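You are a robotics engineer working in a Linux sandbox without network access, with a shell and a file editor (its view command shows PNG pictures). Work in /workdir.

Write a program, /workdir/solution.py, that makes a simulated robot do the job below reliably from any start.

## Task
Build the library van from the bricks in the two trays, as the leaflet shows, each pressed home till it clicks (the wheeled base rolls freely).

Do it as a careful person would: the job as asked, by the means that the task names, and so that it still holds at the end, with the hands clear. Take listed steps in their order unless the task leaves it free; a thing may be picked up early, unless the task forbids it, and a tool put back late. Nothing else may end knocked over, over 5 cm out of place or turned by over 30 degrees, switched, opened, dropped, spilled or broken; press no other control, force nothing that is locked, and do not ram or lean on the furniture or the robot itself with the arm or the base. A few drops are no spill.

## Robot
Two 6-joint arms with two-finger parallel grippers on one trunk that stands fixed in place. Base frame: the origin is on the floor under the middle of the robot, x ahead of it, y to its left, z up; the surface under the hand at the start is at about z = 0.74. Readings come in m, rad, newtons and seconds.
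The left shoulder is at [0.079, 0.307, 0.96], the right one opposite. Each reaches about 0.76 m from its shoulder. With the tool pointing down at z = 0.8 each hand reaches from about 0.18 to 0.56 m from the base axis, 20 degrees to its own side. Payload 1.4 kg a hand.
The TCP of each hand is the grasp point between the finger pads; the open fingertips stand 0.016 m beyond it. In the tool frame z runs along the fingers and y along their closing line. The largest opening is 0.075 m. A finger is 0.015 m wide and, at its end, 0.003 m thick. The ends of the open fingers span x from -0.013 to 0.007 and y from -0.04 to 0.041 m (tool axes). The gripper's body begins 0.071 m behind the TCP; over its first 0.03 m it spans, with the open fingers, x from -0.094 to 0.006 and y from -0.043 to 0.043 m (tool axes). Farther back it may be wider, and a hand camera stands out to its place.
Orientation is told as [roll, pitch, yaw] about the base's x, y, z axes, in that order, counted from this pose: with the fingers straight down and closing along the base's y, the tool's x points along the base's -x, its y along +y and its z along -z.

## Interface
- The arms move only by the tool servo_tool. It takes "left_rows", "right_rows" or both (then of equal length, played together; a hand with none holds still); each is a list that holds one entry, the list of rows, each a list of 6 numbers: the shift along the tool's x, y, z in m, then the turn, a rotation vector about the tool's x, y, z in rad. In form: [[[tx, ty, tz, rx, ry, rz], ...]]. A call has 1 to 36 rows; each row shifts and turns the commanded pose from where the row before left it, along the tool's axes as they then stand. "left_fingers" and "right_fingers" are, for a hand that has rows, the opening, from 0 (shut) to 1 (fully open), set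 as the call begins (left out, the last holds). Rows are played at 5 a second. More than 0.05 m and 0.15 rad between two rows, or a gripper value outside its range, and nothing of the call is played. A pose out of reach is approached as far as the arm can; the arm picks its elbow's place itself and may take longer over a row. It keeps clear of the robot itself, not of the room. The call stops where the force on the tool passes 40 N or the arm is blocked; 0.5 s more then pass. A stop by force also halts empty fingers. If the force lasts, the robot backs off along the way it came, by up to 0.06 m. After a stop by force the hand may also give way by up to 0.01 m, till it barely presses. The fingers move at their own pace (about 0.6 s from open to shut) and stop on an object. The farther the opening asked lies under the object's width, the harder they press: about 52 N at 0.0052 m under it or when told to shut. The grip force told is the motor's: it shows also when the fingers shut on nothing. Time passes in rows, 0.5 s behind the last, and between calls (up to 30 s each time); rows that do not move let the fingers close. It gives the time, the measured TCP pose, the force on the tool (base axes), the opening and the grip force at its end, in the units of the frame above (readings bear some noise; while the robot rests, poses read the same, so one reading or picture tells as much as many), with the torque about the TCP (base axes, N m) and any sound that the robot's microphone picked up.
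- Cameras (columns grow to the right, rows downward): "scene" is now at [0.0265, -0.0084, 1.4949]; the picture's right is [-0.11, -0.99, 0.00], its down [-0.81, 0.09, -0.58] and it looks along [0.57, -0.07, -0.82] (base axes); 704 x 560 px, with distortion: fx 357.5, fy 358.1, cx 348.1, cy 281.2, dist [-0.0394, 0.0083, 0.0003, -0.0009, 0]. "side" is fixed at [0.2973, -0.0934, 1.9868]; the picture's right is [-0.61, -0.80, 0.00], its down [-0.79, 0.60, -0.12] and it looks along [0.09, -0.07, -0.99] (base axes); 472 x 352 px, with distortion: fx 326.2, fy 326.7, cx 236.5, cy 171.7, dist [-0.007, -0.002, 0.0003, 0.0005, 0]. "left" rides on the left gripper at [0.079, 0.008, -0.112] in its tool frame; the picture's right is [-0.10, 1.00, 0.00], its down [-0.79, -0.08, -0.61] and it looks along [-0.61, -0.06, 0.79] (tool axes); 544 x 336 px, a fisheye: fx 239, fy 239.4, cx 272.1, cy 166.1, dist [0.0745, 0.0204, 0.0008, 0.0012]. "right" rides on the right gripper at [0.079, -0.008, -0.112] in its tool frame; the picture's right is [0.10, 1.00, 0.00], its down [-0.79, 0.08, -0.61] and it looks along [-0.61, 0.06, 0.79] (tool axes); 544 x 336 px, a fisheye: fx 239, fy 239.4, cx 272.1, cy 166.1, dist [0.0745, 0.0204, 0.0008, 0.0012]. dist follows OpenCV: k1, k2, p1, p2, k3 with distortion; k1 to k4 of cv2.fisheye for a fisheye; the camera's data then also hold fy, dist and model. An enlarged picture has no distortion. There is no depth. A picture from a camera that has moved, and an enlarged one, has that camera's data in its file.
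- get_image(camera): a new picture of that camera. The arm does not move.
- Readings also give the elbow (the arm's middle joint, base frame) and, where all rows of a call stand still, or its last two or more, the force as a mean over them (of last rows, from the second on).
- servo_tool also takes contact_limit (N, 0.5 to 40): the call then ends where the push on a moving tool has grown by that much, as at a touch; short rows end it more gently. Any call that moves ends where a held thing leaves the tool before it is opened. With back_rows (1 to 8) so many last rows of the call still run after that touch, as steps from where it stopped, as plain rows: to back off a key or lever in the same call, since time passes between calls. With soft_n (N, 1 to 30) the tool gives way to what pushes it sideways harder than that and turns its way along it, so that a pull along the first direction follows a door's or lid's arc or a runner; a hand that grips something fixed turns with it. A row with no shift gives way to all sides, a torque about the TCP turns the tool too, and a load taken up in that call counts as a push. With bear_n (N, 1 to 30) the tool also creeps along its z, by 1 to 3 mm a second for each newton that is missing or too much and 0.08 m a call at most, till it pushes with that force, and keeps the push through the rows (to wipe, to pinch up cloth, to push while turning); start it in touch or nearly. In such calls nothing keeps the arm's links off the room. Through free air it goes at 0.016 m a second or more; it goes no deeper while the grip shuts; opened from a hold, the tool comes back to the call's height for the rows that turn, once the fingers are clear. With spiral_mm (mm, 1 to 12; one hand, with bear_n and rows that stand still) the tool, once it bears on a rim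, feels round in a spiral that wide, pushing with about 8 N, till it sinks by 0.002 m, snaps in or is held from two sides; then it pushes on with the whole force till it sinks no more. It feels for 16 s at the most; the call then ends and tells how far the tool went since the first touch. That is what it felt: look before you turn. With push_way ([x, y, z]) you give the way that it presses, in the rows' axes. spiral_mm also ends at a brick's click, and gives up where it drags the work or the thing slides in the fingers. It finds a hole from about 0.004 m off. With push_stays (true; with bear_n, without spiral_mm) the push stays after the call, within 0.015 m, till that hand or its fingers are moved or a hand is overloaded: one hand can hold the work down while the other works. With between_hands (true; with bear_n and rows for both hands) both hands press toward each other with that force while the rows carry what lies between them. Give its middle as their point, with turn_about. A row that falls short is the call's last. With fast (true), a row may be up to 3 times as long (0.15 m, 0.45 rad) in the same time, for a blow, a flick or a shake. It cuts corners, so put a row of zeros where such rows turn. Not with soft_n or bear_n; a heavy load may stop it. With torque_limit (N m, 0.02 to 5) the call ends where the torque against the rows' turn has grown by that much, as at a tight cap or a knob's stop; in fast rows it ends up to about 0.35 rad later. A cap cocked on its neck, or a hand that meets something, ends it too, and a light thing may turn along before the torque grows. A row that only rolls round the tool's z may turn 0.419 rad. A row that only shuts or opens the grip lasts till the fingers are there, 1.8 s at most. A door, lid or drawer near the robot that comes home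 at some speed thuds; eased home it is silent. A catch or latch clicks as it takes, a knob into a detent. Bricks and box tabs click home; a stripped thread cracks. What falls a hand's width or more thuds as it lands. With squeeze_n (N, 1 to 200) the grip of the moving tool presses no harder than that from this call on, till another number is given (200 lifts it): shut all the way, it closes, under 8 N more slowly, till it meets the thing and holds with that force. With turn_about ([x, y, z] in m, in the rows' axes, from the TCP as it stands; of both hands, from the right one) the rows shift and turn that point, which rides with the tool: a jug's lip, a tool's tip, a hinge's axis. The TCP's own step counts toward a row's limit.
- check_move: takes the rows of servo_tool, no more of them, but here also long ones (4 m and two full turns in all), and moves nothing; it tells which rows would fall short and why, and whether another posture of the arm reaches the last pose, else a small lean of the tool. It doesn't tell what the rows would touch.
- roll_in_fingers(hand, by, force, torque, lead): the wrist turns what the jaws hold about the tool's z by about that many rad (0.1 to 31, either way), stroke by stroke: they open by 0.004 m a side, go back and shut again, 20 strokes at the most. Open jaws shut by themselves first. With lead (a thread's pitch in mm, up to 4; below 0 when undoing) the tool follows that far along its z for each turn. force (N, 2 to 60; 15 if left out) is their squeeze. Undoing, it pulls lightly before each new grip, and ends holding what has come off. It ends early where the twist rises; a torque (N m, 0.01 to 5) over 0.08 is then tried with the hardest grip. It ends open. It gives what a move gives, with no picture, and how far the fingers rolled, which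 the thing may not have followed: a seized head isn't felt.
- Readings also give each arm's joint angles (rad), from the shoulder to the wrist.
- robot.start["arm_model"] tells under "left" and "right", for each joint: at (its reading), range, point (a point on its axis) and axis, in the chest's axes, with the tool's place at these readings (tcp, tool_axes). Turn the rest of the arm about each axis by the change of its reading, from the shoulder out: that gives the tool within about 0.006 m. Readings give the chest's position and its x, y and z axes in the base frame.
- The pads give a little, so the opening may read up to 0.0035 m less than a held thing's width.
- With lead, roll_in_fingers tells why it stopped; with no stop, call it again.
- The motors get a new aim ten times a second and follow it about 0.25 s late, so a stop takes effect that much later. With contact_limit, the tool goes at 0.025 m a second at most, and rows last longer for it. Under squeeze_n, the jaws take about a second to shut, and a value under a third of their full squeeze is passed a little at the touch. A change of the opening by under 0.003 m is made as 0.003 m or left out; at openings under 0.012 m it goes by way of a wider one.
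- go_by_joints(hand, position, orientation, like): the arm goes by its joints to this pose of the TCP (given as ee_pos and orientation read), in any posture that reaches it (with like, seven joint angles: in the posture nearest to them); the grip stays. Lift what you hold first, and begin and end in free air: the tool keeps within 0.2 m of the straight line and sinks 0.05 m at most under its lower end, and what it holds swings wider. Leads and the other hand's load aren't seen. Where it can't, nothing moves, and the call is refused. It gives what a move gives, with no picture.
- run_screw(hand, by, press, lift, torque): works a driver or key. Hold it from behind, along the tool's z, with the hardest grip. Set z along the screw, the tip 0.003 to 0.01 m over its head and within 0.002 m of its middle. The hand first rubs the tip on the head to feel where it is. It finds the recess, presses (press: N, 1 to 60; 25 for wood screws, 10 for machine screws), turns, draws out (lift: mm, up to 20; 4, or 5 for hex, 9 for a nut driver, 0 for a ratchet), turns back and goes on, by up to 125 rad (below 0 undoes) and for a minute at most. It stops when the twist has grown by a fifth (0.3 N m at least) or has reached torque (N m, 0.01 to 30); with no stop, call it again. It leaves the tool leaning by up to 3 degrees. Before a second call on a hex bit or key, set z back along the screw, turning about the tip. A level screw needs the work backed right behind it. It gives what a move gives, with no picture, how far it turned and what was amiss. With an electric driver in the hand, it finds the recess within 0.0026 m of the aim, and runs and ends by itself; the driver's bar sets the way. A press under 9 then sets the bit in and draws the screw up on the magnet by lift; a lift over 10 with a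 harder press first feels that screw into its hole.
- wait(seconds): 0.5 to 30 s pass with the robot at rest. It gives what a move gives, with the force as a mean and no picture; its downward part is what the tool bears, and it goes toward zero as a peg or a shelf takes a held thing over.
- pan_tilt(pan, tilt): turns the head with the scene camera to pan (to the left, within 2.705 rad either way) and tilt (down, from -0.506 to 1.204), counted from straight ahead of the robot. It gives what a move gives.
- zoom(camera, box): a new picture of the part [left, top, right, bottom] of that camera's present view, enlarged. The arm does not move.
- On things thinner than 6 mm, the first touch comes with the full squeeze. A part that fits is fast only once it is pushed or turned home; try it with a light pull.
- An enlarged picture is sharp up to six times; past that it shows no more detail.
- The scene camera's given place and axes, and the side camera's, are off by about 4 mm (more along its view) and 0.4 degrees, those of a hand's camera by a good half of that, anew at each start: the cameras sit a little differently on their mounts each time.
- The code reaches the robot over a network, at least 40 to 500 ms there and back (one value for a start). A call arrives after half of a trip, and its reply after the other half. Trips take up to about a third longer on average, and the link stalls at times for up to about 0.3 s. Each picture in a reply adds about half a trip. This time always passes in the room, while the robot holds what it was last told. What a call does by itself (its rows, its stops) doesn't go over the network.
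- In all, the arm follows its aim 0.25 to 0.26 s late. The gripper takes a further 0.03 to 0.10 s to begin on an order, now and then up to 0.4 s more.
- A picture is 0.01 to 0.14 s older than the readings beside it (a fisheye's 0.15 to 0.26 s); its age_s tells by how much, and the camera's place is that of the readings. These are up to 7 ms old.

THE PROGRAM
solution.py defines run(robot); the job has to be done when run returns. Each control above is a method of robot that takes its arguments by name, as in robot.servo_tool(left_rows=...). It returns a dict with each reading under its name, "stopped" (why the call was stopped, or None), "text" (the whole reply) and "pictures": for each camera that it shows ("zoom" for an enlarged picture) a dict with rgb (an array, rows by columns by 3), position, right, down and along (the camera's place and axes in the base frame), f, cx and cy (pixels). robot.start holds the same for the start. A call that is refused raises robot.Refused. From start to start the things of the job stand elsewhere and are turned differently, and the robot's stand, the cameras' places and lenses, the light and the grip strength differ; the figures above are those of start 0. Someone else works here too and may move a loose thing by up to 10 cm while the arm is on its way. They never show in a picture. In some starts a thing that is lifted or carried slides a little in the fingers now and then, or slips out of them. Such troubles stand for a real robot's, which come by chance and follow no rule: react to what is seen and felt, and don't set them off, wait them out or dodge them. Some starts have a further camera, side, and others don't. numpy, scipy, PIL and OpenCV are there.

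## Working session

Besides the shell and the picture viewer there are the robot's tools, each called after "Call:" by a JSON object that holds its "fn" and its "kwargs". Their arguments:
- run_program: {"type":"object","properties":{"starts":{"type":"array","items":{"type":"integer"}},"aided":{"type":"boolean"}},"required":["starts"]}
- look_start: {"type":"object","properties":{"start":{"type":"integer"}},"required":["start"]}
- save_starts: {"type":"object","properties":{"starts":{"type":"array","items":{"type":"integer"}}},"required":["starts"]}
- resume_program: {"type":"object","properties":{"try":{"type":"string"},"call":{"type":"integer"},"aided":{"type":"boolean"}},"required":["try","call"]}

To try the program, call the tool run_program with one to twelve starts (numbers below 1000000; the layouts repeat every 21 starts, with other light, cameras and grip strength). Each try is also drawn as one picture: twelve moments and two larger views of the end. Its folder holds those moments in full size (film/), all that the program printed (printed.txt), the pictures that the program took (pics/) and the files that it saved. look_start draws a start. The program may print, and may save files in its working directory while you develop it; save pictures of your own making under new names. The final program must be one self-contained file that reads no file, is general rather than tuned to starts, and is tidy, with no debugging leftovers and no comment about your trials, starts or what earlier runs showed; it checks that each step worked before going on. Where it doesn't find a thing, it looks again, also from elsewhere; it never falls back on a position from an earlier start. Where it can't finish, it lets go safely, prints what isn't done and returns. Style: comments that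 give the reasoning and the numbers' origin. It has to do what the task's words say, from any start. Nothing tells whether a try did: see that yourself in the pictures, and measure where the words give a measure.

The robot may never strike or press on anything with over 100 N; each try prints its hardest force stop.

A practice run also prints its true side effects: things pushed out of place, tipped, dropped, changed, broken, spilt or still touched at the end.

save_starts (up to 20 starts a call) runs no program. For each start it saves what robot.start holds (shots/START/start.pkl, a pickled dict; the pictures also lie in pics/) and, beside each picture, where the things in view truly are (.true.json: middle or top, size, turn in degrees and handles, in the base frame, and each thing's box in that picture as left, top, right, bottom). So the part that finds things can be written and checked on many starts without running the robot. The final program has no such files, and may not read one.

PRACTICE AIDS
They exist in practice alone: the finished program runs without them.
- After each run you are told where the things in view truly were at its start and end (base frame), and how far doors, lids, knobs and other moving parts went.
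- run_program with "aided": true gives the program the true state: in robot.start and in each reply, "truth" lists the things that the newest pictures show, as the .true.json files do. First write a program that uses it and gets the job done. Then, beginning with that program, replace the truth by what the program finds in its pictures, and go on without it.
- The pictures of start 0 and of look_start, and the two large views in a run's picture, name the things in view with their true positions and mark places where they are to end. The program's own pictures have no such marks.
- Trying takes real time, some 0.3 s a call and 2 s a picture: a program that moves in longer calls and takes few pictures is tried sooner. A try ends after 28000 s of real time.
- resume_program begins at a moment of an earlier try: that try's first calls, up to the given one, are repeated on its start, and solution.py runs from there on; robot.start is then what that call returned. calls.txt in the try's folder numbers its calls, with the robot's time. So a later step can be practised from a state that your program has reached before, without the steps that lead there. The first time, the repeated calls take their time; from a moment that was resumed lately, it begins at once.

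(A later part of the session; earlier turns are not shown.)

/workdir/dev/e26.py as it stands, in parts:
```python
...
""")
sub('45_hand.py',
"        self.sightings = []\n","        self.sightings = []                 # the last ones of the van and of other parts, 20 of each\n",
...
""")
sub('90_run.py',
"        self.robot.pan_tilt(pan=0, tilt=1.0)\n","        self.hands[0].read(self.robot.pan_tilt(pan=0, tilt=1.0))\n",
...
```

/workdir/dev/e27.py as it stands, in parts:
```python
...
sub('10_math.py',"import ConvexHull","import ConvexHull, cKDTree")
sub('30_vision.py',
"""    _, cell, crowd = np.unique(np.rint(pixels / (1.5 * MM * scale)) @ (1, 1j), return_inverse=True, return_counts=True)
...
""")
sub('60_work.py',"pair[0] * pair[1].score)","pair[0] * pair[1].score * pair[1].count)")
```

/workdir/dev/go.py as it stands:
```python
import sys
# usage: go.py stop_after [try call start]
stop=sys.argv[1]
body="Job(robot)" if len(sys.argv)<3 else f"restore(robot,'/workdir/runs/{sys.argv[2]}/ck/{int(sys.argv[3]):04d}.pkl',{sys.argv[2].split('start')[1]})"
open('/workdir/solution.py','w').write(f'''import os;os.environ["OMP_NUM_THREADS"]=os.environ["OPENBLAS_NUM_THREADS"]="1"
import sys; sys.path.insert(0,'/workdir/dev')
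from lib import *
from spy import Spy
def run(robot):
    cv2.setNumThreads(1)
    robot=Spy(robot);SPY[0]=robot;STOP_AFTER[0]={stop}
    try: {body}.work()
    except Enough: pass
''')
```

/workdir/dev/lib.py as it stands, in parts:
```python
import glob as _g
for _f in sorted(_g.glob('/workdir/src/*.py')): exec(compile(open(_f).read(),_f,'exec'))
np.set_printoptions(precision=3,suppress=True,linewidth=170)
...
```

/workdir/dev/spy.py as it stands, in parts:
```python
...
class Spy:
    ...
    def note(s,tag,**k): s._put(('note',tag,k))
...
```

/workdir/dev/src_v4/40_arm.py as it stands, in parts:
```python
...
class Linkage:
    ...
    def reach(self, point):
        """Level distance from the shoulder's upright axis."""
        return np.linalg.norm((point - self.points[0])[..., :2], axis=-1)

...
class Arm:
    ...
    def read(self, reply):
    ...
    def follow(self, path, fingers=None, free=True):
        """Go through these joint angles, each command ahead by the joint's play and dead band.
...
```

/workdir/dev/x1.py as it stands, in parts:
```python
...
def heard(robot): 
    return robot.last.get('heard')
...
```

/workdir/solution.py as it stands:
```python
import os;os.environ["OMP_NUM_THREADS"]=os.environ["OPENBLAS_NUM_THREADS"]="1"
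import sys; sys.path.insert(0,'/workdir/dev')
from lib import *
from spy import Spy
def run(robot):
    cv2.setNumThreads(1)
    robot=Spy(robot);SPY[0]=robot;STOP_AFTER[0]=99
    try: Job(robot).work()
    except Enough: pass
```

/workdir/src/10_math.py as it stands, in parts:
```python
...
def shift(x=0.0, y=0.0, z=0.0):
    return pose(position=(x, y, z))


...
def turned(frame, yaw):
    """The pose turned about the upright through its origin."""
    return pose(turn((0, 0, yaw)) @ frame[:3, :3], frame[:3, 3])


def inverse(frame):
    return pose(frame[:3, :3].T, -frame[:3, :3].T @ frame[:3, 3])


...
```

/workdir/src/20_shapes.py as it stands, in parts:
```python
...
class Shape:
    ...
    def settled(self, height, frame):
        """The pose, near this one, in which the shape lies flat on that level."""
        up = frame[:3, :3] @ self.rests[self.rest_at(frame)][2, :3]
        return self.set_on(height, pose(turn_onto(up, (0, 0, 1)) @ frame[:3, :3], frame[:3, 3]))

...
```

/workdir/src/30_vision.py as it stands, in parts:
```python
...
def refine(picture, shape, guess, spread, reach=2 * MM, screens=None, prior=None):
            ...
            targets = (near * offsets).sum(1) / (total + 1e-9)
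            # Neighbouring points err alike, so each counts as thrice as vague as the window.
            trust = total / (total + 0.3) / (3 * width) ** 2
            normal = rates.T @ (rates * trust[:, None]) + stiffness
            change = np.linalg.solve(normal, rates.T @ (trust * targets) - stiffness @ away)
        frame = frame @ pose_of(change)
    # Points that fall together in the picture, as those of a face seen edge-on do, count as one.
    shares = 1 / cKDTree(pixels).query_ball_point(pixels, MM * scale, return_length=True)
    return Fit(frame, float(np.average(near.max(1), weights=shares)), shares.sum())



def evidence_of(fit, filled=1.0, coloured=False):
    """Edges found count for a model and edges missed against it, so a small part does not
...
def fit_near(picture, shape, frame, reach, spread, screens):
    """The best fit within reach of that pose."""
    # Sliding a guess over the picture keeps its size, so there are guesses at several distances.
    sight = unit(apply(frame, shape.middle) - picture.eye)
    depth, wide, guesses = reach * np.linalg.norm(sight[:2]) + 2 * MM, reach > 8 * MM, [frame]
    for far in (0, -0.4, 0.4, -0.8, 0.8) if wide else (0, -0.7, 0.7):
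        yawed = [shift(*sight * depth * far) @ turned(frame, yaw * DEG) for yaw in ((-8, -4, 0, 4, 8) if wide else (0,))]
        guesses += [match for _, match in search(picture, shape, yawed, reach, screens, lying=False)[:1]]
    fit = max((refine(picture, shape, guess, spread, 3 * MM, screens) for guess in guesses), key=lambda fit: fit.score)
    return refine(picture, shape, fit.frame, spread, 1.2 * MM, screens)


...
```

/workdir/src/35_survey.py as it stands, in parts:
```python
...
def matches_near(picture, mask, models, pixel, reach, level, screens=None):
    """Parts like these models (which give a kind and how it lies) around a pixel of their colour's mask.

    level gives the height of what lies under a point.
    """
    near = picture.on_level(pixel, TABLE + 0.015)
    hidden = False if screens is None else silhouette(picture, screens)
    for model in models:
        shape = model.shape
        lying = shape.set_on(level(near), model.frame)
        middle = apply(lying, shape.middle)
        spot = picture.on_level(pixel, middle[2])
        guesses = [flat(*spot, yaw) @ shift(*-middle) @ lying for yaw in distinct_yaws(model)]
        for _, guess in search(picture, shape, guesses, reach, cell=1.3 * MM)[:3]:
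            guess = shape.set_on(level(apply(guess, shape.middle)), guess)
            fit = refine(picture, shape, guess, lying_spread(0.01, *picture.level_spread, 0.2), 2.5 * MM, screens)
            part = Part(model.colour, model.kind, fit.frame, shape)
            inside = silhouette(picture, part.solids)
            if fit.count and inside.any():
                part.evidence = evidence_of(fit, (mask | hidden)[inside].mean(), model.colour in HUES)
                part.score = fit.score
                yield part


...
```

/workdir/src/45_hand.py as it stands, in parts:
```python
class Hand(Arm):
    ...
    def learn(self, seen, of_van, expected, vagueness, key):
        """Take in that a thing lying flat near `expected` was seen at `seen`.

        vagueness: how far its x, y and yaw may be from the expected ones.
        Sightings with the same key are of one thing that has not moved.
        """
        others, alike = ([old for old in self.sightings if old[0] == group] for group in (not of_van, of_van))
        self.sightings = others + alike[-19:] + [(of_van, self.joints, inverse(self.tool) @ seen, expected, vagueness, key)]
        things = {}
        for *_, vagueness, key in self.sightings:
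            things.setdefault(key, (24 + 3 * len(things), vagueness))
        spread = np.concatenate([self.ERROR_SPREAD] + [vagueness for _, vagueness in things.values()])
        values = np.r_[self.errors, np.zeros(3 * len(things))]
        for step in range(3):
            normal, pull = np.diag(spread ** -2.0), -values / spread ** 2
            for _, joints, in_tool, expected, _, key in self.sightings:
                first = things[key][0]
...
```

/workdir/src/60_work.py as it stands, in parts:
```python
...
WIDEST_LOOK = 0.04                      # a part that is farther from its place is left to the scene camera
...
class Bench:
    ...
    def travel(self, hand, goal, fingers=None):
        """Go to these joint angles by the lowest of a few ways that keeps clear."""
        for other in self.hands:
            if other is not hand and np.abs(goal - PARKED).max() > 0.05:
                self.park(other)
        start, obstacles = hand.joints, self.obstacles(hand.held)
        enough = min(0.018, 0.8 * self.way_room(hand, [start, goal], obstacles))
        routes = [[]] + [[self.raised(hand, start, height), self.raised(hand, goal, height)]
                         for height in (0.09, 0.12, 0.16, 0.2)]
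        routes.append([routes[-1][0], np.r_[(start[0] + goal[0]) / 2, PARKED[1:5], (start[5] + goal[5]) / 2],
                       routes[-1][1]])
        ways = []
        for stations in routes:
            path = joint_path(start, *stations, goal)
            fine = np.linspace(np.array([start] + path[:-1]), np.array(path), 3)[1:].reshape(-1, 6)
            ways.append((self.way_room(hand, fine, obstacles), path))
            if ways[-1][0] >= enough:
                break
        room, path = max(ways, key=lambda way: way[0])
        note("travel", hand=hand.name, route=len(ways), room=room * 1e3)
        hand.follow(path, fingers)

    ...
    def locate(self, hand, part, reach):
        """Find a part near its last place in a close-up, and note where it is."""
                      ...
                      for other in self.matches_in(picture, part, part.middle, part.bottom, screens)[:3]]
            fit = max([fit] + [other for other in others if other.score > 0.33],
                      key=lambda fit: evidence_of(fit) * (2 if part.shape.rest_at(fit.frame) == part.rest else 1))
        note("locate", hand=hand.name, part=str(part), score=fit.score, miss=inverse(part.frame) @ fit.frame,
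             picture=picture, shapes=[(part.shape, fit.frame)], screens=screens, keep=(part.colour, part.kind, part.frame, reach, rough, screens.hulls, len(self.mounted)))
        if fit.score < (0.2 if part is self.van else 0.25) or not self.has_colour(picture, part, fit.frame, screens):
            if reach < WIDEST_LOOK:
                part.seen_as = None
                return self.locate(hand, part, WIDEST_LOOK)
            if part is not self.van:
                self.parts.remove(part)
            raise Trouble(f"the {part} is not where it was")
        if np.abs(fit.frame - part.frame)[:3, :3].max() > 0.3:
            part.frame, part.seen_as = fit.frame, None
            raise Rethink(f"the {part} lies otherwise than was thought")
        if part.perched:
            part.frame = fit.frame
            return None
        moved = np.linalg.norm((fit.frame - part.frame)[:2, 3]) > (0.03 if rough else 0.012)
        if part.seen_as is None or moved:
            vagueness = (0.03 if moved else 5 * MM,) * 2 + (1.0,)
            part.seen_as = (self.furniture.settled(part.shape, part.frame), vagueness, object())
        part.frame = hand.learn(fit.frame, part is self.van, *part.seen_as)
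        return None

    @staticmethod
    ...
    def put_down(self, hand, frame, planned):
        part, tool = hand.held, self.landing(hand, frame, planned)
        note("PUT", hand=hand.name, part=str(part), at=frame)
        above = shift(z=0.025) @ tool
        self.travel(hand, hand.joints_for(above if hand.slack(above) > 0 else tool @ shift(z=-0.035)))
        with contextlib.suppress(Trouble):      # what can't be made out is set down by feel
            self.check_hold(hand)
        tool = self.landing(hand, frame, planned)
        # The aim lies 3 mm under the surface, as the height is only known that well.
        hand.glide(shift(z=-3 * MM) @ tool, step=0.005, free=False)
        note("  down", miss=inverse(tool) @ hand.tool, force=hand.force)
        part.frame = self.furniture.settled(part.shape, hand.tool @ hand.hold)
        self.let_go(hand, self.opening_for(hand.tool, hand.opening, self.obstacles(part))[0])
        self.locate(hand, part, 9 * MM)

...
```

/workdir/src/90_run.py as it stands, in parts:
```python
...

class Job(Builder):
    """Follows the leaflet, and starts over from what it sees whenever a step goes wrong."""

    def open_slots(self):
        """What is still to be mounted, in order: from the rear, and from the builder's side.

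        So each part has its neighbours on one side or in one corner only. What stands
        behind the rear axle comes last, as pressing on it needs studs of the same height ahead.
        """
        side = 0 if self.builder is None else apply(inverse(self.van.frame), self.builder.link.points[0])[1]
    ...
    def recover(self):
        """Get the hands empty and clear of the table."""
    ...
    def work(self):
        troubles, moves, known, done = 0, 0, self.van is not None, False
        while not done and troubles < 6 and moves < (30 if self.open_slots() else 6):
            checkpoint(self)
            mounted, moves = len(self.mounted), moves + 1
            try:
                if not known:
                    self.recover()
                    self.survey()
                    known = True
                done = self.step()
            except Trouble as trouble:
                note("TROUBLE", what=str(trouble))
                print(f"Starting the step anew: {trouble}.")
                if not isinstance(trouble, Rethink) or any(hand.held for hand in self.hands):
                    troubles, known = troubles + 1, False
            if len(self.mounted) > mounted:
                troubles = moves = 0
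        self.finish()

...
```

```bash
cd /workdir && cp -r src dev/src_v5 && cat > dev/e28.py <<'EOF'
from ed import *
sub('60_work.py',
'''            part.frame = fit.frame
            return None
        moved = np.linalg.norm((fit.frame - part.frame)[:2, 3]) > (0.03 if rough else 0.012)
        if part.seen_as is None or moved:
            vagueness = (0.03 if moved else 5 * MM,) * 2 + (1.0,)
            part.seen_as = (self.furniture.settled(part.shape, part.frame), vagueness, object())
        part.frame = hand.learn(fit.frame, part is self.van, *part.seen_as)
        return None
''','''            part.frame = fit.frame
            return
        moved = np.linalg.norm((fit.frame - part.frame)[:2, 3]) > (0.03 if rough else 0.012)
        if part.seen_as is None or moved:
            vagueness = (0.03 if moved else 5 * MM,) * 2 + (1.0,)
            part.seen_as = (self.furniture.settled(part.shape, part.frame), vagueness, object())
        part.frame = hand.learn(fit.frame, part is self.van, *part.seen_as)
''',
'''                return self.locate(hand, part, WIDEST_LOOK)
''','''                self.locate(hand, part, WIDEST_LOOK)
                return
''')
sub('45_hand.py',
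'''        self.sightings = others + alike[-19:] + [(of_van, self.joints, inverse(self.tool) @ seen, expected, vagueness, key)]
''','''        newest = (of_van, self.joints, inverse(self.tool) @ seen, expected, vagueness, key)
        self.sightings = others + alike[-19:] + [newest]
''')
sub('30_vision.py',
'''    for far in (0, -0.4, 0.4, -0.8, 0.8) if wide else (0, -0.7, 0.7):
        yawed = [shift(*sight * depth * far) @ turned(frame, yaw * DEG) for yaw in ((-8, -4, 0, 4, 8) if wide else (0,))]
''','''    yaws = (-8, -4, 0, 4, 8) if wide else (0,)
    for far in (0, -0.4, 0.4, -0.8, 0.8) if wide else (0, -0.7, 0.7):
        yawed = [shift(*sight * depth * far) @ turned(frame, yaw * DEG) for yaw in yaws]
''','''shares.sum())



def''','''shares.sum())


def''')
sub('90_run.py',
'''            except Trouble as trouble:
                note("TROUBLE", what=str(trouble))
''','''            except (*SETBACKS, self.robot.Refused) as trouble:
                note("TROUBLE", what=str(trouble) if isinstance(trouble, Trouble) else __import__("traceback").format_exc())
''',
'''            with contextlib.suppress(Trouble):
                self.recover()
''','''            with contextlib.suppress(*SETBACKS, self.robot.Refused):
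                self.recover()
''',
'''class Job(Builder):
''','''# Besides the troubles that the steps tell of, a fit can break down on a picture that shows too little.
SETBACKS = (Trouble, ValueError, IndexError, cv2.error)


class Job(Builder):
''')
EOF
cd dev && python e28.py && cat > build.py <<'EOF'
import ast,glob,re,sys
s=''.join(open(f).read() for f in sorted(glob.glob('/workdir/src/*.py')))
tree=ast.parse(s);lines=s.split('\n');drop=set()
isnote=lambda n: isinstance(n,ast.Expr) and isinstance(n.value,ast.Call) and getattr(n.value.func,'id','') in('note','checkpoint')
for n in ast.walk(tree):
    if isnote(n) or isinstance(n,ast.If) and not n.orelse and all(map(isnote,n.body)): drop|=set(range(n.lineno-1,n.end_lineno))
s='\n'.join(l for i,l in enumerate(lines) if i not in drop)
def sub(a,b):
    global s
    assert s.count(a)==1,(a,s.count(a)); s=s.replace(a,b)
sub('                part.score = fit.score\n','')
sub('0, 0, self.van is not None, False','0, 0, False, False')
sub('        room, path = max(ways, key=lambda way: way[0])\n        hand.follow(path, fingers)','        hand.follow(max(ways, key=lambda way: way[0])[1], fingers)')
s=open('/workdir/dev/header.txt').read()+s
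s=re.sub(r'\n+(# -{70,}\n# .*\n(?:# [^-].*\n)*# -{70,}\n)',r'\n\n\n\1',s)
s=re.sub(r'\n{4,}','\n\n\n',s)
out=sys.argv[1] if len(sys.argv)>1 else '/workdir/solution.py'
open(out,'w').write(s)
tree=ast.parse(s)
for i,l in enumerate(s.split('\n')):
    if len(l)>120 or l!=l.rstrip(): print('long/trailing',i+1,len(l),l.strip()[:60])
# names that are defined but never used
used={n.id for n in ast.walk(tree) if isinstance(n,ast.Name) and isinstance(n.ctx,ast.Load)}|{n.attr for n in ast.walk(tree) if isinstance(n,ast.Attribute) and isinstance(n.ctx,ast.Load)}
for n in ast.walk(tree):
    name=n.name if isinstance(n,(ast.FunctionDef,ast.ClassDef)) else n.attr if isinstance(n,ast.Attribute) and isinstance(n.ctx,ast.Store) else n.id if isinstance(n,ast.Name) and isinstance(n.ctx,ast.Store) else (n.asname or n.name) if isinstance(n,ast.alias) else None
    if name and name not in used and not name.startswith('_') and name!='run': print('unused',name,getattr(n,'lineno',0))
for f in ast.walk(tree):
    if isinstance(f,ast.FunctionDef):
        ld={n.id for n in ast.walk(f) if isinstance(n,ast.Name) and isinstance(n.ctx,ast.Load)}
        for n in ast.walk(f):
            nm=n.id if isinstance(n,ast.Name) and isinstance(n.ctx,ast.Store) else n.arg if isinstance(n,ast.arg) else None
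            if nm and nm not in ld and nm not in('_','self'): print('unused local',f.name,nm,n.lineno)
print(out,len(s.split('\n')),'lines')
EOF
cat > header.txt <<'EOF'
"""Build the library van from the bricks in the two trays.

The scene camera finds the trays, the wheeled base and the parts. One arm, the builder,
gets the base set down where it is steadiest, and the other passes it what it can't reach.

The joints' readings are some millimetres and degrees off, while a part has to be within
0.4 mm of its studs. So edge models of the held part and of the van are fitted to one and
the same close-up of the hand's camera, and the wrist shifts the part till the two agree.
The part is then set down and pressed until its click is heard.

Each step is checked by picture, opening, force or sound. After any trouble the hands are
emptied, the table is surveyed anew, and the work goes on from what is seen.
"""

EOF
python build.py /tmp/final.py && cd /tmp && python -c "import final; print('ok')"; cat /workdir/dev/spy.py
```

```text
/tmp/final.py 2599 lines
ok
"""dev only: logs every call and reply"""
import pickle,time,numpy as np
class Spy:
    def __init__(s,robot):
        s._r=robot;s.start=robot.start;s.Refused=robot.Refused;s.log=[];s._f=open('log.pkl','ab');s.n=0
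        s._put(('start',{},s._strip(robot.start)))
    def _strip(s,r):
        o={k:v for k,v in r.items() if k!='pictures'}
        o['pictures']={c:{k:v for k,v in p.items() if k!='rgb'} for c,p in r.get('pictures',{}).items()}
        return o
    def _put(s,x): pickle.dump(x,s._f);s._f.flush()
    def note(s,tag,**k): s._put(('note',tag,k))
    def __getattr__(s,name):
        f=getattr(s._r,name)
        def g(**k):
            s.n+=1
            r=f(**k);s.last=r;s._put((name,k,s._strip(r)));return r
        return g
def load(d):
    o=[]
    with open(d+'/log.pkl','rb') as f:
        while 1:
            try:o.append(pickle.load(f))
            except EOFError:return o
```

```bash
cd /workdir && python dev/go.py 99 && df -h /workdir | tail -1 && du -sh runs
```

```text
/dev/vda        252G  5.2G   76G   7% /
3.7G	runs
```

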